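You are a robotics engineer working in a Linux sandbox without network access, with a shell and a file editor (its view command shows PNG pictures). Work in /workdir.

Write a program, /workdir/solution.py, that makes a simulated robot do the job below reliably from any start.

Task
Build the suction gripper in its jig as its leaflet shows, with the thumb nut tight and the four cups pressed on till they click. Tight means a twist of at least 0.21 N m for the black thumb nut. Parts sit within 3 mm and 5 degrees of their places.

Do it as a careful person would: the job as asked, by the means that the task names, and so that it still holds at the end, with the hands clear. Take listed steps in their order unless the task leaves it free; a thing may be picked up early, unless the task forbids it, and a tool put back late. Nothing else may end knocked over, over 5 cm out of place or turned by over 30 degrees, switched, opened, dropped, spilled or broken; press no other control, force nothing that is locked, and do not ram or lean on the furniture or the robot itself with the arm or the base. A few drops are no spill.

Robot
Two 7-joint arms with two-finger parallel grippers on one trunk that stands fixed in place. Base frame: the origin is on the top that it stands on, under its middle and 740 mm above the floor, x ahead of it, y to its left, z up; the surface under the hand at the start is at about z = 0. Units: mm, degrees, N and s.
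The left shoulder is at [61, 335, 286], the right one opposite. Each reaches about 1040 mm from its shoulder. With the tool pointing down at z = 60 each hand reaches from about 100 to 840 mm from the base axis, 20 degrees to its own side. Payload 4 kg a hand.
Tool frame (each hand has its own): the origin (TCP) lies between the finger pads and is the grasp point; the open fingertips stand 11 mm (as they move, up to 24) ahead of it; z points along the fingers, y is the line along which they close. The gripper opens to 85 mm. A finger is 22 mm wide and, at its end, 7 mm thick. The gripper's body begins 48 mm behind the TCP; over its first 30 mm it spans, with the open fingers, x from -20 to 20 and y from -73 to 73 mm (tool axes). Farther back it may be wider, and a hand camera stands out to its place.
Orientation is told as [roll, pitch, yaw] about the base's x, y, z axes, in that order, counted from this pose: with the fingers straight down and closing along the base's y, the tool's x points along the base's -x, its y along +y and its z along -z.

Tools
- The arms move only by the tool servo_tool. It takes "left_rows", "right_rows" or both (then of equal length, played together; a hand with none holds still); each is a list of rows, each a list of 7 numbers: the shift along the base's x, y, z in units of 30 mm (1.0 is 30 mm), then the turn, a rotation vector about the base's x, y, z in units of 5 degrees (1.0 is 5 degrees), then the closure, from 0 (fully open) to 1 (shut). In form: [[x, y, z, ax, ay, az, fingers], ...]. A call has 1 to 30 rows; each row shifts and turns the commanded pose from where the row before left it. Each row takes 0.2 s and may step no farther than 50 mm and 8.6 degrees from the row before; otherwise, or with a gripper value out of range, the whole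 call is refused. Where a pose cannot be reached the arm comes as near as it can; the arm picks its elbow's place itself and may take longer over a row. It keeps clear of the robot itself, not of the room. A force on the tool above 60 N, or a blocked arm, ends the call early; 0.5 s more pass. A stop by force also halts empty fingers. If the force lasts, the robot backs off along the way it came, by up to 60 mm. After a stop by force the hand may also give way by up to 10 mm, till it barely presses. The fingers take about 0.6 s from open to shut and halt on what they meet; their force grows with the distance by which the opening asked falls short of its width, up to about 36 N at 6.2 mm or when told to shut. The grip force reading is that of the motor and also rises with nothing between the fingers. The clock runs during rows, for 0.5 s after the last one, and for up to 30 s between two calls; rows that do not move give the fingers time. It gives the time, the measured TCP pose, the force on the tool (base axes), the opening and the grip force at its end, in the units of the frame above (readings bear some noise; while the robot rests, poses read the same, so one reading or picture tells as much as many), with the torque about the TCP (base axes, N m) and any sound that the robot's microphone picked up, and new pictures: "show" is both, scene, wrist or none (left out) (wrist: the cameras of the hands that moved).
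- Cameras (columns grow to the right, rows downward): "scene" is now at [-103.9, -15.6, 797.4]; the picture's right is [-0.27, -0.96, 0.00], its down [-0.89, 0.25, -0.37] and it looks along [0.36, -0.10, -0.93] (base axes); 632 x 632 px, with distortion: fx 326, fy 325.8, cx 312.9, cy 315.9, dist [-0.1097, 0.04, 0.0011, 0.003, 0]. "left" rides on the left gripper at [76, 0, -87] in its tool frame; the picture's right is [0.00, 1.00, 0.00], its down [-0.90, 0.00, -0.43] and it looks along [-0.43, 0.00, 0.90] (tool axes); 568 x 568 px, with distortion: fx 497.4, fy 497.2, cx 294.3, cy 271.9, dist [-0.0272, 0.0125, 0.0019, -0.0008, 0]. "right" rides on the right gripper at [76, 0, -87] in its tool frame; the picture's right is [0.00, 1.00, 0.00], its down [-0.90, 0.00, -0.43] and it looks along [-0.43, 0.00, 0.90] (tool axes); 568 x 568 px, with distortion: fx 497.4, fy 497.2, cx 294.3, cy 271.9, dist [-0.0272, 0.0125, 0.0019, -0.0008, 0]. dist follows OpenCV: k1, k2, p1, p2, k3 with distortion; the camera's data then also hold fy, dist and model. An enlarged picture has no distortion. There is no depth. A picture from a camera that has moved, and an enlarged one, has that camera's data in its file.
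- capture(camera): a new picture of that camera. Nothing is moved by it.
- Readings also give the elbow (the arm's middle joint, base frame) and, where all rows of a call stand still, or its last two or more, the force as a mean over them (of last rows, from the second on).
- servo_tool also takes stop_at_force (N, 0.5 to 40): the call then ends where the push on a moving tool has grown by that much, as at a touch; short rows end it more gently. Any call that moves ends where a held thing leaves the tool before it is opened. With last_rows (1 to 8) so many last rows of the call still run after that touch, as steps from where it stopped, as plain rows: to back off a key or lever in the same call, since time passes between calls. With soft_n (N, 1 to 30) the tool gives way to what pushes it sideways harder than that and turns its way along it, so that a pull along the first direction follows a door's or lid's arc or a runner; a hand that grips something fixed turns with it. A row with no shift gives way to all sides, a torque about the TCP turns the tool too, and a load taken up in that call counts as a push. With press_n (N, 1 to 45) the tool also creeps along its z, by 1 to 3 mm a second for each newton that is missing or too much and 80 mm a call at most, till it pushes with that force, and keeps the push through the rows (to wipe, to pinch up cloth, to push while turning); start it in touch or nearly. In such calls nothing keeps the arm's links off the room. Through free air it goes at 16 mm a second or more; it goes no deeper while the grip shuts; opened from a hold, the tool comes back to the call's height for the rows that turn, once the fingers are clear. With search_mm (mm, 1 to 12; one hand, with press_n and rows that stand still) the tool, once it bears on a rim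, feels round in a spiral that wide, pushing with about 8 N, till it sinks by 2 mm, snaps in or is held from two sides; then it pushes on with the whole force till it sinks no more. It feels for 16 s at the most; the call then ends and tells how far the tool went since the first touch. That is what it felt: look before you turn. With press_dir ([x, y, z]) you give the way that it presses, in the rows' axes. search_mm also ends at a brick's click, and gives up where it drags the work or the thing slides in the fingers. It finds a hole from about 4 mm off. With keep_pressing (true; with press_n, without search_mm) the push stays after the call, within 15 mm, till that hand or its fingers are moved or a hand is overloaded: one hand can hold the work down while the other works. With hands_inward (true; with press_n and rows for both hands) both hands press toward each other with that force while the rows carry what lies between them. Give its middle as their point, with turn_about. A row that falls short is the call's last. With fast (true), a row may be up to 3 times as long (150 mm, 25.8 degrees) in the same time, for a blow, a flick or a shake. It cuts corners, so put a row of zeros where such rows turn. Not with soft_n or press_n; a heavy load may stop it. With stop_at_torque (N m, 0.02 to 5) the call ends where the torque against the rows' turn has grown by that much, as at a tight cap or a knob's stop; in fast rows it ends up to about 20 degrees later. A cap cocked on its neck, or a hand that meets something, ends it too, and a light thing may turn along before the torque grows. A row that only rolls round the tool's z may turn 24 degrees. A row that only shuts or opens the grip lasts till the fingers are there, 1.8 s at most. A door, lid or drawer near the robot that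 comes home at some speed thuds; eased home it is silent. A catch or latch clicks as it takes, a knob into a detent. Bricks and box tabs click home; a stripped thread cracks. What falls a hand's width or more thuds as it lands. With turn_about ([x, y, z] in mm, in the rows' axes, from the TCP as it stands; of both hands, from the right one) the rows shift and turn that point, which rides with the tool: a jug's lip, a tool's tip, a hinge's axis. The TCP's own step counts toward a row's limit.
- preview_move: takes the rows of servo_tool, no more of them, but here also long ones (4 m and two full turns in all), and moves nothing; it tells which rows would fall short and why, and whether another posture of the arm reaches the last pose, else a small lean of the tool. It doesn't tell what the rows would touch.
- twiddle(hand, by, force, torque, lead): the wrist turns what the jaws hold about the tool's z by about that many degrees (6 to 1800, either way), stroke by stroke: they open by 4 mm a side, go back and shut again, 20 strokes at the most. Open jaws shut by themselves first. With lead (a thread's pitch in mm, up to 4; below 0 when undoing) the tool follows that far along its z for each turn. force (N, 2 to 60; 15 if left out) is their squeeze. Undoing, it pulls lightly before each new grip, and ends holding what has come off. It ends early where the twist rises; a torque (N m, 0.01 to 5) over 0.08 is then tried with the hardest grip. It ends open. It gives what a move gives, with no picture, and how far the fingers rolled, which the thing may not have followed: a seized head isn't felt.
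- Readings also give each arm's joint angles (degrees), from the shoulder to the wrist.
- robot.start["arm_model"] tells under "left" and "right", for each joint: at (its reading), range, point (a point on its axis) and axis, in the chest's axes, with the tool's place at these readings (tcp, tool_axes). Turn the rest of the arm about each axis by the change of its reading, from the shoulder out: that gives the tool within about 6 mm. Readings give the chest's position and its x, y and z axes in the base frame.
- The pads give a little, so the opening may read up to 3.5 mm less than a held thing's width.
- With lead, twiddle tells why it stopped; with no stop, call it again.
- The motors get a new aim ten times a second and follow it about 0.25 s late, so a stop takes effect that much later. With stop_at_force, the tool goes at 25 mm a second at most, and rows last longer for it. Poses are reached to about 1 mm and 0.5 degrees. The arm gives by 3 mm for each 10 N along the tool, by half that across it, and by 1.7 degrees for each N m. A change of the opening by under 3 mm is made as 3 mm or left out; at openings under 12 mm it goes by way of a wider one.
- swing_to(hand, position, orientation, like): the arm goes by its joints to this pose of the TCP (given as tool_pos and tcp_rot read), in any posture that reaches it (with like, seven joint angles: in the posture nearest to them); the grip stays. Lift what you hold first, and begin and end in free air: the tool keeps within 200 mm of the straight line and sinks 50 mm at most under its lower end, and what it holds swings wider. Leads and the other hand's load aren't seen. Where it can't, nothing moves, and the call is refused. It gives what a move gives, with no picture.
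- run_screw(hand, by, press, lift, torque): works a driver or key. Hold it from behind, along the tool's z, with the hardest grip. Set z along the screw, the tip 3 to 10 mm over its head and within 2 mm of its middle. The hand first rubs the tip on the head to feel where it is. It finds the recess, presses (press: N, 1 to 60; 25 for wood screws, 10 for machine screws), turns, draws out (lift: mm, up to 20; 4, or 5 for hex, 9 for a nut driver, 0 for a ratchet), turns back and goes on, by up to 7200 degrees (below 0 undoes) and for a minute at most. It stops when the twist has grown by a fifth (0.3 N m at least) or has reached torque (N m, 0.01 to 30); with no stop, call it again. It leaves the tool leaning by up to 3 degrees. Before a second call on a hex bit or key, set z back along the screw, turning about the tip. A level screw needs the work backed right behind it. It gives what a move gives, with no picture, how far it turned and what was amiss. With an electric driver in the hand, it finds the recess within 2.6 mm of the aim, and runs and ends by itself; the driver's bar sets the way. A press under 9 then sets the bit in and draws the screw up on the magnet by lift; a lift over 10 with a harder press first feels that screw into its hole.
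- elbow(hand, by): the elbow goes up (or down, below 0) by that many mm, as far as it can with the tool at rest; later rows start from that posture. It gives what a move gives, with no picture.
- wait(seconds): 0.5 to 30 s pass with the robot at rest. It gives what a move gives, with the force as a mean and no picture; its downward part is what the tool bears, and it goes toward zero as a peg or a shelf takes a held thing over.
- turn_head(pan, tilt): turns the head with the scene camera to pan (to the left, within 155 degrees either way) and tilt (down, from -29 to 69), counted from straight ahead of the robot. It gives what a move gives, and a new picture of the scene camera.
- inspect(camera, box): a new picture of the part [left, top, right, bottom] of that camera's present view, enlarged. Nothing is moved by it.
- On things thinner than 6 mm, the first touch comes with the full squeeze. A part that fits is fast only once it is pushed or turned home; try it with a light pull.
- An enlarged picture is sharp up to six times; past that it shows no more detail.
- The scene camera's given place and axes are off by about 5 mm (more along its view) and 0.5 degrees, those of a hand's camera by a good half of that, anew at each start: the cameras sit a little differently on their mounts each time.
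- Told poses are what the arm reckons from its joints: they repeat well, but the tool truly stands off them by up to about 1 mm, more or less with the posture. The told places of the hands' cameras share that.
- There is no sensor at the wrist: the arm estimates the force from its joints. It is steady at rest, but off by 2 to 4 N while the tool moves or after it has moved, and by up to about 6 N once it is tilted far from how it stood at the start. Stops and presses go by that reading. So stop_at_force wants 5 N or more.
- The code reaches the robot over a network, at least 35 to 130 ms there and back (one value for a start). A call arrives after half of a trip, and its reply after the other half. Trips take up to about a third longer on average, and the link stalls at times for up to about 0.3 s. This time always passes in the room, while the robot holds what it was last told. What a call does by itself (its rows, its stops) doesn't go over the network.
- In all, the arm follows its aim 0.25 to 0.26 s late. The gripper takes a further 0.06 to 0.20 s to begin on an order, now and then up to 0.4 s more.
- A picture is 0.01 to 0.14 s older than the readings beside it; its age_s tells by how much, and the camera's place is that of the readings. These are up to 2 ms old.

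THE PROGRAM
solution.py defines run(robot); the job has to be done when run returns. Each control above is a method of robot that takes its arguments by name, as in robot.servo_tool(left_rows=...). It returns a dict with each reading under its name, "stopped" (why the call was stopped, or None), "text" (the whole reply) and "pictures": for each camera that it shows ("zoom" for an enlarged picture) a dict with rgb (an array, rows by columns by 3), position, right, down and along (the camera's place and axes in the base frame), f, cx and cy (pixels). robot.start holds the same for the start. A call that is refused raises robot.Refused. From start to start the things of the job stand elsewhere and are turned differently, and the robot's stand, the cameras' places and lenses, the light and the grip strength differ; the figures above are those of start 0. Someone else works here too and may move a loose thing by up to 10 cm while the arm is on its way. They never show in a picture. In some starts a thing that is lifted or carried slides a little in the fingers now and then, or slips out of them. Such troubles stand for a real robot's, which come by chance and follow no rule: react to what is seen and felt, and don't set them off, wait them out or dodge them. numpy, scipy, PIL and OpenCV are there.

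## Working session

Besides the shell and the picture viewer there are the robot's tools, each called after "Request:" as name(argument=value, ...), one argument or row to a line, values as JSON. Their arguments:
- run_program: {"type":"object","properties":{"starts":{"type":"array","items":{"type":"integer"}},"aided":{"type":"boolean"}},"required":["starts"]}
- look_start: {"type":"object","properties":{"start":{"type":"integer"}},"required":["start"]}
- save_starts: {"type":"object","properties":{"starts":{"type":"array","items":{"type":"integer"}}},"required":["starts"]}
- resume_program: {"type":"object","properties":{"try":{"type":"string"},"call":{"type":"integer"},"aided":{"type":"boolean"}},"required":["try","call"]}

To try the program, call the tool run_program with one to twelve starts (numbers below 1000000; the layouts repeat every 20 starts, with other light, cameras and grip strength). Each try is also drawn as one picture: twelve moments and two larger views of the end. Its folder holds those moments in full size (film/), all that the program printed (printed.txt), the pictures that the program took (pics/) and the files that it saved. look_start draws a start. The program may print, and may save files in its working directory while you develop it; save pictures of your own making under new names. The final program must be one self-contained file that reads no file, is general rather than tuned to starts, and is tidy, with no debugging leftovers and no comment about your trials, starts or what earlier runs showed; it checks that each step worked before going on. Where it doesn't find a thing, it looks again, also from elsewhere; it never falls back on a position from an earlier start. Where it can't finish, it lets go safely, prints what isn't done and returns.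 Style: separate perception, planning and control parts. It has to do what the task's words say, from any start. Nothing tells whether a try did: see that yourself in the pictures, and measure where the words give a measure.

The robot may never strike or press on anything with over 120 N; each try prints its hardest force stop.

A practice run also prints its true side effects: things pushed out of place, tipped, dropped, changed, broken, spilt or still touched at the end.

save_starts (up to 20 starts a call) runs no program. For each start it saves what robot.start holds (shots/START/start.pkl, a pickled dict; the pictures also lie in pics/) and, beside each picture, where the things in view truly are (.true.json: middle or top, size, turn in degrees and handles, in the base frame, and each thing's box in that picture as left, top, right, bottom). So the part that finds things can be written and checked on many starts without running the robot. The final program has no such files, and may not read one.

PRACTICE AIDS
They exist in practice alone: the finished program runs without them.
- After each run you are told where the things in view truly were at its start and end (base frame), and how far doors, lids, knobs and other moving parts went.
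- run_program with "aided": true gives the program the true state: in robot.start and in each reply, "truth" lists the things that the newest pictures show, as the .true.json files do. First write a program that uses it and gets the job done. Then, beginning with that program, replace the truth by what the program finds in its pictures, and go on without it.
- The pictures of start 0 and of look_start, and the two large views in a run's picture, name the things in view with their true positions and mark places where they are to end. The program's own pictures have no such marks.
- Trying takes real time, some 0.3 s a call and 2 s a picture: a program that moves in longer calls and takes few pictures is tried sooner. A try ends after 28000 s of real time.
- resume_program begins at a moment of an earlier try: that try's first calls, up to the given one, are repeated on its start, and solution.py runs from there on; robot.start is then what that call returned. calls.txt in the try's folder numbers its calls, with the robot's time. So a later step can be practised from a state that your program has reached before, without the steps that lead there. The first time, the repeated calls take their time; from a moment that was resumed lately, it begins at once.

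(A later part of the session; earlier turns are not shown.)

View /tmp/a.png

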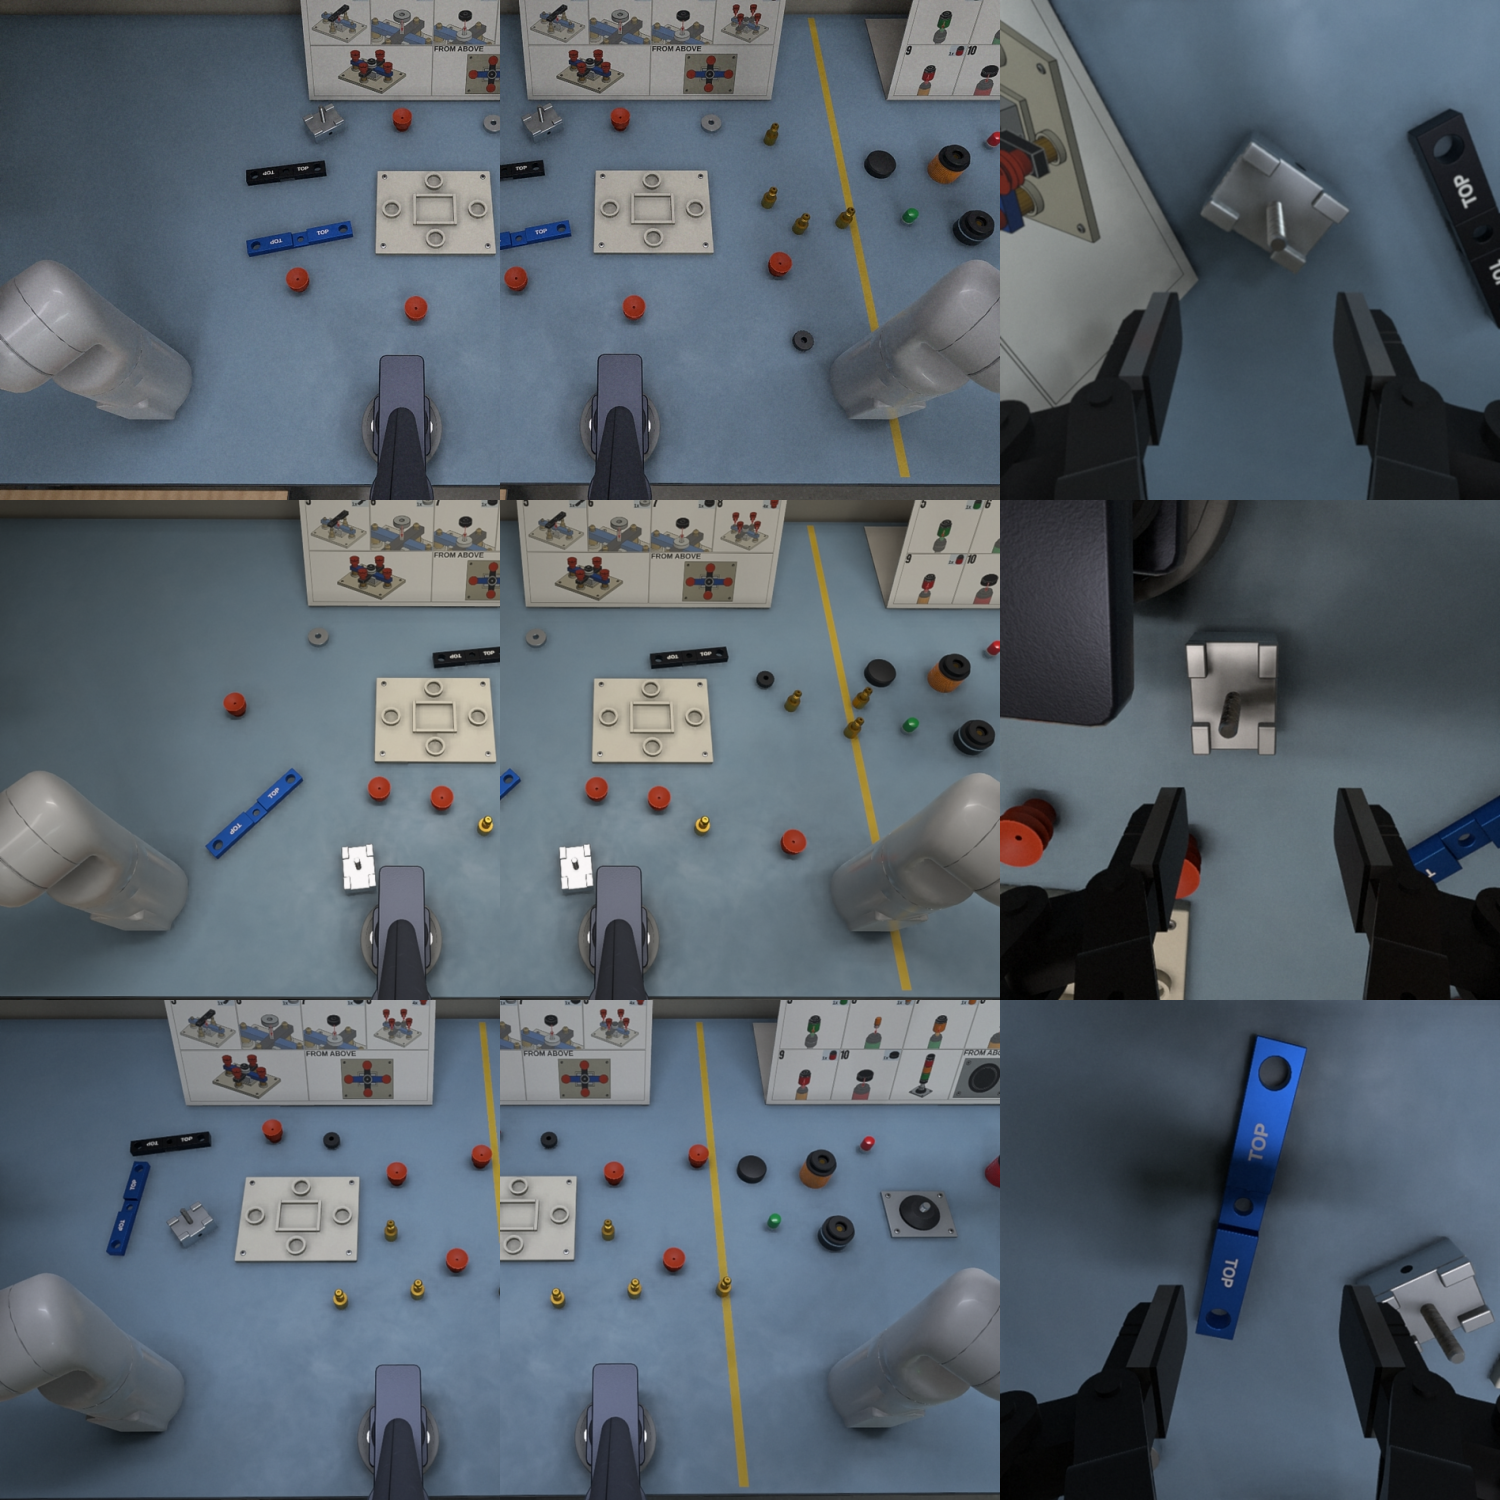

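```bash
cd /workdir && ls -la . src dev runs | head -80 && cat src/00_head.py
```

```text
.:
total 44
drwxr-xr-x  8 agent agent 4096 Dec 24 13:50 .
drwxr-xr-x 22 root  root  4096 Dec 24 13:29 ..
drwxr-xr-x  2 agent agent 4096 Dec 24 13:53 dev
drwxr-xr-x  2 agent agent 4096 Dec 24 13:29 pics
drwxr-xr-x 17 agent agent 4096 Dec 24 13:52 runs
drwxr-xr-x 22 agent agent 4096 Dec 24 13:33 shots
-rw-r--r--  1 agent agent 8240 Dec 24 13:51 solution.py
drwxr-xr-x  2 agent agent 4096 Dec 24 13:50 src
drwxr-xr-x  3 agent agent 4096 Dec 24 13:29 start0

dev:
total 56
drwxr-xr-x 2 agent agent 4096 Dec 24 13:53 .
drwxr-xr-x 8 agent agent 4096 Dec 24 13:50 ..
-rw-r--r-- 1 agent agent 2556 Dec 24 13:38 base.py
-rw-r--r-- 1 agent agent 3489 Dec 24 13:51 collect.py
-rw-r--r-- 1 agent agent 1018 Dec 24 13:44 g_grip.py
-rw-r--r-- 1 agent agent 2131 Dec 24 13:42 g_jig.py
-rw-r--r-- 1 agent agent 3899 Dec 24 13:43 g_parts.py
-rw-r--r-- 1 agent agent 1097 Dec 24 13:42 g_side.py
-rw-r--r-- 1 agent agent 2530 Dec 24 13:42 jigpar.pkl
-rw-r--r-- 1 agent agent  686 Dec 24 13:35 mont.py
-rw-r--r-- 1 agent agent  466 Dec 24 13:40 pk.py
-rw-r--r-- 1 agent agent 1035 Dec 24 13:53 t_seg0.py
-rw-r--r-- 1 agent agent 6513 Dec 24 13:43 vis.py

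runs:
total 68
drwxr-xr-x 17 agent agent 4096 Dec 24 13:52 .
drwxr-xr-x  8 agent agent 4096 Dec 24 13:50 ..
drwxr-xr-x  4 agent agent 4096 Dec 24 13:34 002_start0
drwxr-xr-x  4 agent agent 4096 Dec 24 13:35 003_start0
drwxr-xr-x  4 agent agent 4096 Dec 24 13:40 004_start0
drwxr-xr-x  4 agent agent 4096 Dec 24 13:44 005_start0
drwxr-xr-x  4 agent agent 4096 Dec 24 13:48 006_start17
drwxr-xr-x  4 agent agent 4096 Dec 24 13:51 007_start100
drwxr-xr-x  4 agent agent 4096 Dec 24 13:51 007_start104
drwxr-xr-x  4 agent agent 4096 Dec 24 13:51 007_start106
drwxr-xr-x  4 agent agent 4096 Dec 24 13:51 007_start119
drwxr-xr-x  4 agent agent 4096 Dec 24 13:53 008_start104
drwxr-xr-x  4 agent agent 4096 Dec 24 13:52 008_start106
drwxr-xr-x  4 agent agent 4096 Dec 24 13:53 008_start109
drwxr-xr-x  4 agent agent 4096 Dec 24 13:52 008_start112
drwxr-xr-x  4 agent agent 4096 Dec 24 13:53 008_start117
drwxr-xr-x  4 agent agent 4096 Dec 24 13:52 008_start119

src:
total 12
drwxr-xr-x 2 agent agent 4096 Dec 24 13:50 .
drwxr-xr-x 8 agent agent 4096 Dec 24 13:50 ..
-rw-r--r-- 1 agent agent 2195 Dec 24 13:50 00_head.py
"""Builds the suction gripper in its jig.

The file has five parts: geometry (poses and the shapes of the kit), perception
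(pictures to poses), planning (grasps and paths), control (one arm) and the job.
Units are mm, degrees and N; a pose is a 4 x 4 matrix in the base frame.
"""
import math
from dataclasses import dataclass, field

import cv2
import numpy as np
from numpy.linalg import inv, norm
from scipy.ndimage import gaussian_filter1d
from scipy.optimize import least_squares
from scipy.spatial.transform import Rotation

# =============================================================================
# Geometry
# =============================================================================

UP = np.array([0.0, 0.0, 1.0])


def shift(x=0.0, y=0.0, z=0.0):
    pose = np.eye(4)
    pose[:3, 3] = x, y, z
    return pose


def turn(x=0.0, y=0.0, z=0.0):
    """The pose of a rotation vector."""
    pose = np.eye(4)
    pose[:3, :3] = Rotation.from_rotvec([x, y, z], degrees=True).as_matrix()
    return pose


def twist(six):
    return shift(*six[:3]) @ turn(*six[3:])


def flat(x, y, yaw=0.0, z=0.0):
    return shift(x, y, z) @ turn(z=yaw)


def apply(pose, points):
    return np.asarray(points, float) @ pose[:3, :3].T + pose[:3, 3]


def rotation_vector(pose):
    return Rotation.from_matrix(pose[:3, :3]).as_rotvec(degrees=True)


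def heading(pose):
    """The yaw of a pose whose y axis is about level."""
    return math.degrees(math.atan2(-pose[0, 1], pose[1, 1]))


def angle_between(a, b):
    return math.degrees(math.atan2(norm(np.cross(a, b)), np.dot(a, b)))


def wrap(angle, period=360.0):
    return (angle + period / 2) % period - period / 2


def raised(pose, height):
    return shift(z=height) @ pose


def grid(*axes):
    return np.stack(np.meshgrid(*axes, indexing="ij"), -1).reshape(-1, len(axes))


def span(half, step):
    count = int(half / step)
    return np.arange(-count, count + 1) * step


TOOL_DOWN = turn(y=180.0)


def tool_pose(position, yaw=0.0, pitch=0.0):
    """A tool pose; at yaw 0 the camera is on the robot's side, a pitch over 0 lowers it."""
    return flat(position[0], position[1], yaw, position[2]) @ turn(y=-pitch) @ TOOL_DOWN
```

```bash
cd /workdir && cat dev/vis.py dev/g_jig.py dev/g_parts.py
```

```text
import numpy as np, cv2, math, pickle
from scipy.spatial.transform import Rotation as Rot
from scipy.ndimage import gaussian_filter1d
def T_of(R=None,p=None):
    T=np.eye(4)
    if R is not None: T[:3,:3]=R
    if p is not None: T[:3,3]=p
    return T
def rz(a): return Rot.from_euler('z',a,degrees=True).as_matrix()
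def flat(x,y,yaw=0,z=0): return T_of(rz(yaw),[x,y,z])
def app(T,p): return np.asarray(p)@T[:3,:3].T+T[:3,3]
def twist(v): return T_of(Rot.from_rotvec(v[3:6],degrees=True).as_matrix(),v[:3])
inv=np.linalg.inv
class View:
    def __init__(s,pic):
        s.rgb=pic['rgb']; s.T=T_of(Rot.from_matrix(np.column_stack([pic['right'],pic['down'],pic['along']])).as_matrix(),pic['position'])
        s.f=pic['f']; s.fy=pic.get('fy',s.f); s.c=np.array([pic['cx'],pic['cy']]); s.k=np.array(pic.get('dist',np.zeros(5)),float)
        s.img=cv2.GaussianBlur(np.sqrt(s.rgb.astype(np.float32)+8)*20,(0,0),0.6)
    def pix(s,q):
        x=q[...,0]/q[...,2]; y=q[...,1]/q[...,2]; k=s.k; r2=x*x+y*y
        g=1+k[0]*r2+k[1]*r2*r2
        return np.stack([s.f*(x*g+2*k[2]*x*y+k[3]*(r2+2*x*x))+s.c[0], s.fy*(y*g+k[2]*(r2+2*y*y)+2*k[3]*x*y)+s.c[1]],-1)
class Shape:
    def __init__(s,boxes=(),lathes=(),bores=(),lines=(),rings=(),walls=(),step=1.5):
        s.boxes=[(np.array(a,float),np.array(b,float)) for a,b in boxes]; s.lathes=[(x,y,np.array(p,float)) for x,y,p in lathes]; s.bores=bores; s.walls=walls; s.step=step
        P=[];D=[]
        for a,b in lines:
            a=np.array(a,float);b=np.array(b,float);L=np.linalg.norm(b-a);n=max(1,int(L/step+.37))
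            P.append(a+np.outer((np.arange(n)+.5)/n,b-a)); D.append(np.tile((b-a)/L,(n,1)))
        for x,y,z,r in rings:
            n=max(12,int(2*np.pi*r/step+.37)); t=(np.arange(n)+.5)*2*np.pi/n
            P.append(np.column_stack([x+r*np.cos(t),y+r*np.sin(t),np.full(n,z)])); D.append(np.column_stack([-np.sin(t),np.cos(t),0*t]))
        s.P=np.vstack(P); s.D=np.vstack(D)
    def solid(s,p,m=0.1):
        o=np.zeros(p.shape[:-1],bool)
        for a,b in s.boxes: o|=np.all((p>a+m)&(p<b-m),-1)
        for x,y,pr in s.lathes:
            r=np.hypot(p[...,0]-x,p[...,1]-y); o|=(p[...,2]>pr[0,1]+m)&(p[...,2]<pr[-1,1]-m)&(r<np.interp(p[...,2],pr[:,1],pr[:,0])-m)
        for x,y,r,z in s.bores: o&=~((np.hypot(p[...,0]-x,p[...,1]-y)<r+m)&(p[...,2]>z-m))
        return o
    def outline(s,eye):
        P=[s.P];D=[s.D]
        for x,y,(r0,z0),(r1,z1) in s.walls:
            ex,ey=eye[0]-x,eye[1]-y; c=(r0+(r1-r0)/(z1-z0)*(eye[2]-z0))/np.hypot(ex,ey)
            if abs(c)>=.98: continue
            for t in np.arctan2(ey,ex)+np.array([-1,1])*np.arccos(c):
                a=np.array([x+r0*np.cos(t),y+r0*np.sin(t),z0]); b=np.array([x+r1*np.cos(t),y+r1*np.sin(t),z1]);L=np.linalg.norm(b-a);n=max(1,int(L/s.step+.37))
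                P.append(a+np.outer((np.arange(n)+.5)/n,b-a)); D.append(np.tile((b-a)/L,(n,1)))
        return np.vstack(P),np.vstack(D)
STEPS=np.concatenate([np.arange(.4,6,.4),np.arange(6,70,1.5)])
def visible(sh,P,eye):
    d=eye-P; d/=np.linalg.norm(d,axis=1,keepdims=True)
    return ~sh.solid(P[:,None]+d[:,None]*STEPS[None,:,None]).any(1)
def match(v,u,n,W):
    if len(u)==0: return np.zeros(0),np.zeros(0)
    t=np.stack([-n[:,1],n[:,0]],1); o=np.arange(-W-3,W+3.01,.5)
    prof=0
    for a in (-2,-1,0,1,2):
        q=(u[:,None]+o[None,:,None]*n[:,None]+a*t[:,None]).astype(np.float32)
        prof=prof+cv2.remap(v.img,q[...,0],q[...,1],cv2.INTER_LINEAR,borderMode=cv2.BORDER_REPLICATE)/5
    g=np.linalg.norm(gaussian_filter1d(prof,1.5,axis=1,order=1),axis=2)*2
    pk=np.zeros_like(g); pk[:,1:-1]=np.where((g[:,1:-1]>=g[:,2:])&(g[:,1:-1]>g[:,:-2]),g[:,1:-1],0)
    sc=np.sqrt(np.maximum(pk-2.,0))*np.exp(-.5*(o/(W*.6))**2)*(abs(o)<=W)
    i=sc.argmax(1).clip(1,len(o)-2); k=np.arange(len(u))
    a,b,c=g[k,i-1],g[k,i],g[k,i+1]
    off=o[i]+.25*(a-c)/np.minimum(a-2*b+c,-1e-6)
    return off,np.where(sc[k,i]>0,b,0)
def rect(x0,y0,x1,y1,z): 
    c=[(x0,y0,z),(x1,y0,z),(x1,y1,z),(x0,y1,z)]; return [(c[i],c[(i+1)%4]) for i in range(4)]
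def posts(x0,y0,x1,y1,z0,z1): return [((x,y,z0),(x,y,z1)) for x in (x0,x1) for y in (y0,y1)]
def gfit(build,par,views,free,Ws=(20,12,8,5,3,3,2.5),prior=None,camfix=None,verbose=True):
    """par: dict incl. x,y,z,yaw; camfix(par,view)->T of camera"""
    par=dict(par); par0=dict(par); prior=prior or {}
    def geo(par,v):
        Tc=camfix(par,v); To=flat(par['x'],par['y'],par['yaw'],par['z'])
        return inv(Tc)@To
    for W in Ws:
      for rep in range(2):
        sh=build(par); M=[]
        for v in views:
            T=geo(par,v); eye=inv(T)[:3,3]; P,D=sh.outline(eye)
            u=v.pix(app(T,P)); t=v.pix(app(T,P+.01*D))-u; L=np.linalg.norm(t,axis=1); t/=L[:,None]; n=np.stack([t[:,1],-t[:,0]],1)
            ok=visible(sh,P,eye)&np.all((u>4)&(u<v.rgb.shape[0]-5),1)
            off,st=match(v,u[ok],n[ok],W); idx=np.where(ok)[0][st>0]
            M.append((idx,n[idx],u[idx]+n[idx]*off[st>0,None],np.minimum(st[st>0]/12,1),eye)); v.dbg=(u[ok],M[-1][2])
        def res(par):
            sh=build(par); out=[]
            for v,(idx,n,q,w,eye) in zip(views,M):
                T=geo(par,v); P,_=sh.outline(eye)
                out.append(((v.pix(app(T,P[idx]))-q)*n).sum(1))
            return np.concatenate(out)
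        r=res(par); w0=np.concatenate([m[3] for m in M])
        J=np.column_stack([(res({**par,k:par[k]+1e-4})-r)/1e-4 for k in free])
        pw=np.array([1/prior.get(k,5.)**2 for k in free])*30; d0=np.array([par[k]-par0[k] for k in free]); d=np.zeros(len(free))
        for it in range(6):
            e=r+J@d; w=w0/(1+(e/(W*.25))**2)
            d=np.linalg.solve((J.T*w)@J+np.diag(pw),-(J.T*w)@r-pw*d0)
        for k,x in zip(free,d): par[k]+=x
    if verbose: print({k:round(float(par[k]),2) for k in free},'medres',np.round(np.median(abs(e)),2))
    return par
def show(views,out,cols=3,size=520,rot=True):
    ims=[]
    for v in views:
        im=cv2.resize(v.rgb,None,fx=2,fy=2,interpolation=cv2.INTER_CUBIC)
        for u in v.dbg[0]: cv2.circle(im,(int((u[0]*2+.5)*8),int((u[1]*2+.5)*8)),18,(0,255,0),-1,cv2.LINE_AA,3)
        im=cv2.resize(im,(size,size),interpolation=cv2.INTER_AREA); ims.append(im[::-1,::-1] if rot else im)
    while len(ims)%cols: ims.append(0*ims[0])
    cv2.imwrite(out,np.vstack([np.hstack(ims[i:i+cols]) for i in range(0,len(ims),cols)])[...,::-1])
def load(f):
    d=pickle.load(open(f,'rb')); v=View(d['pic']); v.hand=d['hand']; v.name=f.split('/')[-1][:-4]; v.tool=T_of(d['tool'][1],d['tool'][0]); return v
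from vis import *
import glob
D='/workdir/runs/004_start0/'
def jig(p):
    a,b,t=p['a'],p['b'],p['t']; fh=t+p['fh']; rh=t+p['rh']; ia,ib,oa,ob=p['ia'],p['ib'],p['oa'],p['ob']
    C=[(p['ra'],0),(-p['ra'],0),(0,p['rb']),(0,-p['rb'])]; S=[(i*p['sa'],j*p['sb']) for i in(-1,1) for j in (-1,1)]
    return Shape(boxes=[((-a,-b,0),(a,b,t)),((-oa,-ob,0),(oa,-ib,fh)),((-oa,ib,0),(oa,ob,fh)),((-oa,-ob,0),(-ia,ob,fh)),((ia,-ob,0),(oa,ob,fh))],
      lathes=[(x,y,[(p['ro'],t-1),(p['ro'],rh)]) for x,y in C],bores=[(x,y,p['ri'],t) for x,y in C]+[(x,y,p['rc'],rh-p['ch']) for x,y in C],
      lines=rect(-a,-b,a,b,t-p['e'])+rect(-oa,-ob,oa,ob,fh-p['e2'])+rect(-ia,-ib,ia,ib,fh-p['e2'])+rect(-oa,-ob,oa,ob,t)+rect(-ia,-ib,ia,ib,t),
      rings=[r for x,y in C for r in [(x,y,rh,p['ro']),(x,y,t,p['ro']),(x,y,rh,p['rc']),(x,y,rh-p['ch'],p['ri']),(x,y,t,p['ri'])]]+[(x,y,t+p['sh'],p['sr']) for x,y in S],step=2)
def camfix(p,v):
    h=v.hand[0]; T=v.T@twist([p[h+str(i)] for i in range(6)])
    if v.name+'0' in p: T=T_of(None,[p[v.name+str(i)] for i in range(3)])@T
    return T
if __name__=='__main__':
    V=[load(f) for f in sorted(glob.glob(D+'jig*.pkl')+glob.glob(D+'ring*.pkl')+glob.glob(D+'frame*.pkl'))]
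    par=dict(x=320,y=-100.4,z=0,yaw=-90,a=90,b=72,t=10,fh=7,rh=8,ia=28.6,ib=21.6,oa=33.2,ob=26.2,ra=66,rb=50,sa=78,sb=60,ro=14.5,ri=10.5,rc=11.7,ch=1.2,sh=1,sr=4.,e=.5,e2=0)
    cam=[h+str(i) for h in 'lr' for i in range(6)]
    for k in cam: par[k]=0.
    par.update(r1=-4.4,r2=-5)
    big=[v for v in V if v.name.startswith('jig')]
    par=gfit(jig,par,big,['x','y','yaw','a','b','t']+cam,Ws=(12,8,6),camfix=camfix,prior={k:(3 if int(k[1])<3 else .4) for k in cam})
    pv=[v.name+str(i) for v in V for i in range(3)]
    for k in pv: par[k]=0.
    pr={k:(3 if int(k[1])<3 else .4) for k in cam}; pr.update({k:.3 for k in pv})
    dims='a b t fh rh ia ib oa ob sa sb ro ri rc ch sh sr e'.split()
    par=gfit(jig,par,V,['x','y','yaw']+dims+cam+pv,Ws=(6,5,4,3,2.5,2),camfix=camfix,prior=pr)
    pickle.dump(par,open('/workdir/dev/jigpar.pkl','wb'))
    show([v for v in V if v.name in('jigR8','ringR8','frameR8')],'/tmp/a.png')
from vis import *
from g_jig import camfix,D
jp=pickle.load(open('jigpar.pkl','rb'))
def lathe(prof,bore=None,rings=None,walls=None,extra=(),step=1.):
    return Shape(lathes=[(0,0,prof)],bores=[(0,0)+b for b in (bore or [])],rings=[(0,0,prof[i][1],prof[i][0]) for i in rings]+[(0,0,z,r) for r,z in extra],walls=[(0,0,prof[i],prof[i+1]) for i in walls],step=step)
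def cup(p):
    pr=[(p['rn'],0),(p['rn'],p['zn']),(p['q1'],p['z1']),(p['rw'],p['zw1']),(p['q2'],p['z2']),(p['rw'],p['zw2']),(p['q3'],p['z3'])]
    return lathe(pr,[(p['ri'],p['zh'])],[0,2,4,6],[0,5],[(p['rh'],p['zh']),(p['ri'],p['z3'])])
def holder(p):
    pr=[(p['rb'],0),(p['rb'],p['zb']),(p['rs'],p['zb']+.01),(p['rs'],p['z1']),(p['rs'],p['z3']),(p['rt'],p['zt'])]
    return lathe(pr,[],[0,1,4,5],[0,2,4],[(p['rh'],p['zt'])])
def nut(p):
    pr=[(p['rn'],0),(p['rn'],p['zn']),(p['r'],p['zn']+.01),(p['r'],p['h'])]
    return lathe(pr,[(p['rh'],-1)],[2,3],[2],[(p['rh'],p['h'])])
def disc(p):
    pr=[(p['r'],0),(p['r'],p['h']-p['c']),(p['r']-p['c'],p['h'])]
    return lathe(pr,[(p['rh'],-1),(p['rh']+p['ci'],p['h']-p['ci'])],[0,1,2],[0],[(p['rh'],p['h']-p['ci']),(p['rh']+p['ci'],p['h'])])
def hub(p):
    a,b,h,t,ia,ib=p['a'],p['b'],p['h'],p['t'],p['ia'],p['ib']
    B=[(min(i*ia,i*a),min(j*ib,j*b),max(i*ia,i*a),max(j*ib,j*b)) for i in(-1,1) for j in(-1,1)]
    st=[(p['rs'],h),(p['rs'],p['zs']-1.2),(p['rt'],p['zs'])]
    return Shape(boxes=[((-a,-b,0),(a,b,h))]+[((q[0],q[1],0),(q[2],q[3],t)) for q in B],lathes=[(0,0,st)],lines=rect(-a,-b,a,b,h)+rect(-a,-b,a,b,0)+posts(-a,-b,a,b,0,h)+[l for q in B for l in rect(*q,t)],rings=[(0,0,p['zs'],p['rt'])],walls=[(0,0,st[0],st[1])],step=1.)
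def bar(p):
    a,b,h,n,m=p['a'],p['b'],p['h'],p['n'],p['m']; up=p['up']
    lines=rect(n,-b,a,b,h)+rect(-a,-b,-n,b,h)+posts(-a,-b,a,b,0,h)
    lines+= rect(-a,-b,a,b,0)+rect(-n,-b,n,b,m) if up else rect(n,-b,a,b,0)+rect(-a,-b,-n,b,0)+rect(-n,-b,n,b,m)+rect(-n,-b,n,b,h)[::2]
    lines+= posts(-n,-b,n,b,m,h) if up else posts(-n,-b,n,b,0,m)
    return Shape(boxes=[((n,-b,0),(a,b,h)),((-a,-b,0),(-n,b,h)),((-a,-b,0 if up else m),(a,b,m if up else h))],bores=[(-p['s'],0,p['re'],-1),(p['s'],0,p['re'],-1),(0,0,p['rc'],-1)],lines=lines,rings=[(-p['s'],0,h,p['re']),(p['s'],0,h,p['re']),(0,0,m if up else h,p['rc']),(-p['s'],0,0,p['re']),(p['s'],0,0,p['re'])],step=1.5)
S=[]
def go(name,n,build,x,y,yaw,dims,fixed=(),useyaw=False,extra={}):
    V=[load(D+f'{name}{i}.pkl') for i in n]
    par={**jp,'x':x,'y':y,'z':0,'yaw':yaw,**dims,**extra}
    pv=[v.name+str(i) for v in V for i in range(3)]
    for k in pv: par[k]=0.
    pr={k:.3 for k in pv}
    po=['x','y']+(['yaw'] if useyaw else [])
    par=gfit(build,par,V,po+pv,Ws=(20,14,10),camfix=camfix,prior=pr,verbose=False)
    pr={k:.3 for k in pv}; pr.update({k:1. for k in dims})
    par=gfit(build,par,V,po+[k for k in dims if k not in fixed]+pv,Ws=(10,7,5,4,3),camfix=camfix,prior=pr,verbose=False)
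    print(name,{k:round(float(par[k]),2) for k in po+list(dims)},np.round([par[k] for k in pv],1))
    S.append(V[0]); S.append(V[-1])
go('cup',[0,1],cup,184,-181,0,dict(rn=10.5,zn=10,q1=15,z1=14,rw=11,zw1=17.5,q2=15.5,z2=21,zw2=24,q3=16,z3=30,ri=15,rh=2,zh=25),fixed=('z3','zn','zw1'))
go('holder',[0,1],holder,288,-235,0,dict(rb=9.9,zb=22,rs=6,z1=37,z3=43,rt=4,zt=46,rh=2),fixed=('zt','z1'))
go('nut',[0,1],nut,236,-346,0,dict(rn=10,zn=4,r=13.7,h=14,rh=4.4),fixed=('h','rn'))
go('disc',[0,1],disc,248,118,0,dict(r=17,h=9,c=.5,rh=4.6,ci=.8),fixed=('h',))
go('hub',[0,1,2],hub,468,-164,-107,dict(a=28,b=21,h=22,t=28,ia=12,ib=12,rs=4,zs=61,rt=3),useyaw=True,fixed=('zs',))
go('blue',[0,1,2],bar,395,146,-51,dict(a=79,b=11,h=14,n=11.5,m=7,s=66,re=6.8,rc=4.8),useyaw=True,extra=dict(up=1),fixed=('h',))
go('black',[0,1],bar,452,29,169,dict(a=63,b=11,h=14,n=11.5,m=7,s=50,re=6.8,rc=4.8),useyaw=True,extra=dict(up=0),fixed=('h',))
show([S[i] for i in (1,3,5,7,8,9,11,12)],'/tmp/a.png',4,400)
```

```bash
cd /workdir && cat dev/base.py dev/collect.py; nproc; free -g; python3 -c "import cv2, scipy, numpy; print(cv2.__version__, scipy.__version__, numpy.__version__)"
```

```text
import numpy as np, cv2, math, pickle, time
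from scipy.spatial.transform import Rotation as Rot
R0=np.diag([-1.,1.,-1.])
def rot_of(rpy): return Rot.from_euler('xyz',rpy,degrees=True).as_matrix()@R0
def rpy_of(R): return Rot.from_matrix(R@R0.T).as_euler('xyz',degrees=True)
class H:
    def __init__(s,robot):
        s.r=robot; s.last=robot.start; s.grip={'left':0.,'right':0.}
    def pose(s,h): return np.array(s.last[h+'_tool_pos'],float), rot_of(s.last[h+'_tcp_rot'])
    def upd(s,r): s.last={**s.last,**r}; return r
    def move(s,h,p,R=None,step=45,grip=None,**kw):
        p0,Ra=s.pose(h)
        if R is None: R=Ra
        if grip is not None: s.grip[h]=grip
        d=np.array(p,float)-p0; rv=Rot.from_matrix(R@Ra.T).as_rotvec(degrees=True)
        n=max(1,int(math.ceil(np.linalg.norm(d)/step)),int(math.ceil(np.linalg.norm(rv)/8)))
        rows=[list(d/n/30)+list(rv/n/5)+[s.grip[h]]]*n
        for i in range(0,n,30):
            r=s.upd(s.r.servo_tool(**{h+'_rows':rows[i:i+30]},**kw))
        return r
    def proj(s,pic,P):
        d=np.array(P,float)-pic['position']
        x=d@pic['right']/(d@pic['along']); y=d@pic['down']/(d@pic['along'])
        k=pic.get('dist',[0]*5); r2=x*x+y*y
        g=1+k[0]*r2+k[1]*r2*r2
        xd=x*g+2*k[2]*x*y+k[3]*(r2+2*x*x); yd=y*g+k[2]*(r2+2*y*y)+2*k[3]*x*y
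        return np.array([pic['f']*xd+pic['cx'],pic.get('fy',pic['f'])*yd+pic['cy']])
    def settle(s): return s.upd(s.r.wait(seconds=0.5))
    def shot(s,h,P,half,tag):
        s.settle()
        P=np.array(P,float)
        p,R=s.pose(h)
        pic=dict(position=p+R@np.array([76,0,-87.]),right=R@np.array([0,1.,0]),down=R@np.array([-.903,0,-.43]),along=R@np.array([-.43,0,.903]),f=497.4,cx=294.3,cy=271.9)
        u=s.proj(pic,P); d=(P-pic['position'])@pic['along']; w=min(half*pic['f']/d,283)
        u=np.clip(u,w,568-w)
        r=s.r.inspect(camera=h,box=[int(u[0]-w),int(u[1]-w),int(u[0]+w),int(u[1]+w)])
        pickle.dump(dict(pic=r['pictures']['zoom'],tool=(p,R),hand=h,P=P,width=s.last[h+'_grip_width']),open(tag+'.pkl','wb'))
    def view(s,h,P,az,el,dist):
        """camera looks along azimuth az, el below the horizon"""
        P=np.array(P,float)
        R=Rot.from_euler('z',az,degrees=True).as_matrix()@rot_of([0,-(90-el-25.5),0])
        al=R@np.array([-.43,0,.903])
        p=P-dist*al-R@np.array([76,0,-87.])
        r=s.move(h,p,R)
        q,Q=s.pose(h)
        if np.linalg.norm(q-p)>5 or r['stopped']: print('short',h,P,az,el,p,q,r['text'][:300])
    def up(s,h,z=250):
        p,R=s.pose(h); s.move(h,[p[0],p[1],z])
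def run(robot):
    rng=np.random.default_rng(int(abs(robot.start['left_tool_pos'][0])*10))
    st=dict(robot.start); out=dict(pics=[],joints=[st['left_joint angles'],st['right_joint angles']])
    def pose(h): return shift(*st[h+'_tool_pos'])@np.block([[Rotation.from_euler('xyz',st[h+'_tcp_rot'],degrees=True).as_matrix(),np.zeros((3,1))],[np.zeros(3),1]])@TOOL_DOWN
    yaw={'left':0.,'right':0.}; pit={'left':0.,'right':0.}
    def go(h,p,y,pitch=0,g=0):
        A=pose(h); y0=yaw[h]; n=int(max(norm(np.array(p)-A[:3,3])/45,math.hypot(y-y0,pitch-pit[h])/8))+1; rows=[]; p0=A[:3,3].copy()
        for k in range(1,n+1):
            B=tool_pose(p0+(np.array(p)-p0)*k/n,y0+(y-y0)*k/n,pit[h]+(pitch-pit[h])*k/n)
            rows.append(list((B[:3,3]-A[:3,3])/30)+list(rotation_vector(B@inv(A))/5)+[g]); A=B
        rows+=[[0]*6+[g]]*2
        for i in range(0,len(rows),30): st.update(robot.servo_tool(**{h+'_rows':rows[i:i+30]}))
        yaw[h]=y; pit[h]=pitch
        if norm(pose(h)[:3,3]-p)>3: print('short',h,p,y,pose(h)[:3,3])
    truth={(t['name'],tuple(t['centre'])):t for t in robot.start['truth']}
    def snap(cam,box,tag):
        r=robot.inspect(camera=cam,box=box)
        for t in r['truth']: truth[t['name'],tuple(t['centre'])]=t
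        out['pics'].append(dict(tag=tag,cam=cam,pic=r['pictures']['zoom'],tool=pose(cam) if cam!='scene' else None,width=st.get(cam+'_grip_width')))
    def park(h):
        s=1 if h=='left' else -1
        go(h,[330,s*580,370],s*90)
    for h,s in (('left',1),('right',-1)):
        if st[h+'_joint angles'][6]<0: yaw[h]=360.*s
        park(h)
        if abs(st[h+'_joint angles'][2])>25:
            t=st['time_s']; st.update(robot.swing_to(hand=h,position=[330,s*580,370],orientation=[0,0,s*90],like=[-42,8,0,88,0,84,132])); 
    r=robot.turn_head(pan=0,tilt=62); pic=r['pictures']['scene']; out['scene']=pic; r=robot.capture(camera='scene')
    for t in r['truth']: truth[t['name'],tuple(t['centre'])]=t
    hh=H(robot)
    for y0,y1 in ((-130,520),(-500,150)):
        u=np.array([hh.proj(pic,[x,y,0]) for x in (20,600) for y in (y0,y1)]); c=(u.min(0)+u.max(0))/2; w=(u.max(0)-u.min(0)).max()/2
        snap('scene',[int(c[0]-w),int(c[1]-w),int(c[0]+w),int(c[1]+w)],'survey')
    T=list(truth.values())
    o={'orange lens':(-75,470),'black top cover':(-85,370),'green light insert':(15,390),'black terminal base':(35,480)}; t=[t for t in T if t['name'] in o][0]; J=np.array([*(np.array(t['centre'][:2])+o[t['name']]),0]); out['jig']=J
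    for h,s in (('left',1),('right',-1)):
        for y in (0,70,140):
            go(h,J+[0,0,175]+35*np.array([math.cos(math.radians(s*y)),math.sin(math.radians(s*y)),0])*-1,s*y); snap(h,[0,0,568,568],'jig')
        for t in T:
            c=np.array(t['centre'],float)
            if t['name'].split()[-1] not in ('hub','holder','arm','disc','nut','cup'): continue
            d=math.hypot(c[0]-60,c[1]-s*330); do=math.hypot(c[0]-60,c[1]+s*330)
            if d<270 or (do>270 and do<d) or do<170 or d>690 or (t['name'].split()[-1] in('holder','cup') and rng.random()<.5): continue
            az=math.degrees(math.atan2(c[1]-s*330,c[0]-60)); y=az+s*rng.uniform(25,100 if c[0]>400 else 200)
            if c[0]<120: y=az+s*90
            go(h,[c[0]+rng.normal()*8,c[1]+rng.normal()*8,125],y,g=.45); snap(h,[0,0,568,568],'look')
            go(h,[J[0],J[1],150],y,g=.45)
        park(h); print(h,st[h+'_joint angles'])
    out['truth']=list(truth.values())
    pickle.dump(out,open('data.pkl','wb'))
2
               total        used        free      shared  buff/cache   available
Mem:               3           0           3           0           0           3
Swap:              0           0           0
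4.12.0 1.16.1 2.3.5
```

```bash
cd /workdir && cat dev/t_seg0.py dev/mont.py; cat start0/pics/000_scene.true.json 2>/dev/null | head -60; ls start0/pics shots/0 shots/0/pics; ls runs/008_start104/pics | head -40
```

```text
import pickle,glob,cv2,numpy as np
rows=[]
for f in ['104','106','119']:
    d=pickle.load(open(f'/workdir/runs/008_start{f}/data.pkl','rb'))
    P=[p for p in d['pics'] if p['tag']=='survey']+[p for p in d['pics'] if p['tag']=='look'][:1]
    r=[]
    for p in P:
        r.append(cv2.resize(p['pic']['rgb'],(500,500),interpolation=cv2.INTER_AREA))
    rows.append(np.hstack(r))
cv2.imwrite('/tmp/a.png',np.vstack(rows)[...,::-1])
for f in sorted(glob.glob('/workdir/runs/008*/data.pkl')):
    d=pickle.load(open(f,'rb')); s=f[-12:-9]
    for p in d['pics'][:1]+d['pics'][2:3]+d['pics'][-1:]:
        im=np.log(cv2.GaussianBlur(p['pic']['rgb'].astype(np.float32),(0,0),1.5)+4)
        a=im[...,0]-im[...,2]; b=im[...,1]-(im[...,0]+im[...,2])/2
        h,e=np.histogram(a,np.arange(-1,1,.04)); m=abs(a-e[h[:24].argmax()]-.02)<.12
        s+=f" | {p['cam']} {p['pic']['f']:.0f} a {np.percentile(a[m],[5,50,95]).round(2)} b {np.percentile(b[m],[5,50,95]).round(2)}"
    print(s,np.round(d['joints'][0][5:]),np.round(d['joints'][1][5:]))
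import sys
from PIL import Image, ImageDraw
def mont(files,out,cols=2,size=None,rot=0,label=True):
    ims=[Image.open(f).convert('RGB').rotate(rot) for f in files]
    if size: ims=[i.resize((size,int(size*i.height/i.width)),Image.LANCZOS) for i in ims]
    w=max(i.width for i in ims); h=max(i.height for i in ims)
    rows=(len(ims)+cols-1)//cols
    M=Image.new('RGB',(w*cols,h*rows))
    for k,i in enumerate(ims):
        if label: ImageDraw.Draw(i).text((3,3),files[k].split('/')[-1],fill=(255,255,0))
        M.paste(i,((k%cols)*w,(k//cols)*h))
    M.save(out)
if __name__=='__main__':
    out,cols,size,rot=sys.argv[1:5]
    mont(sys.argv[5:],out,int(cols),int(size),int(rot))
shots/0:
pics
start.pkl

shots/0/pics:
000_left.json
000_left.png
000_left.true.json
000_right.json
000_right.png
000_right.true.json
000_scene.json
000_scene.png
000_scene.true.json

start0/pics:
000_left.json
000_left.png
000_right.json
000_right.png
000_scene.json
000_scene.png
000_left.json
000_left.png
000_right.json
000_right.png
000_scene.json
000_scene.png
005_scene.json
005_scene.png
006_scene.json
006_scene.png
007_zoom.json
007_zoom.png
008_zoom.json
008_zoom.png
010_zoom.json
010_zoom.png
013_zoom.json
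013_zoom.png
015_zoom.json
015_zoom.png
018_zoom.json
018_zoom.png
022_zoom.json
022_zoom.png
025_zoom.json
025_zoom.png
029_zoom.json
029_zoom.png
035_zoom.json
035_zoom.png
037_zoom.json
037_zoom.png
040_zoom.json
040_zoom.png
042_zoom.json
042_zoom.png
046_zoom.json
046_zoom.png
049_zoom.json
049_zoom.png
```

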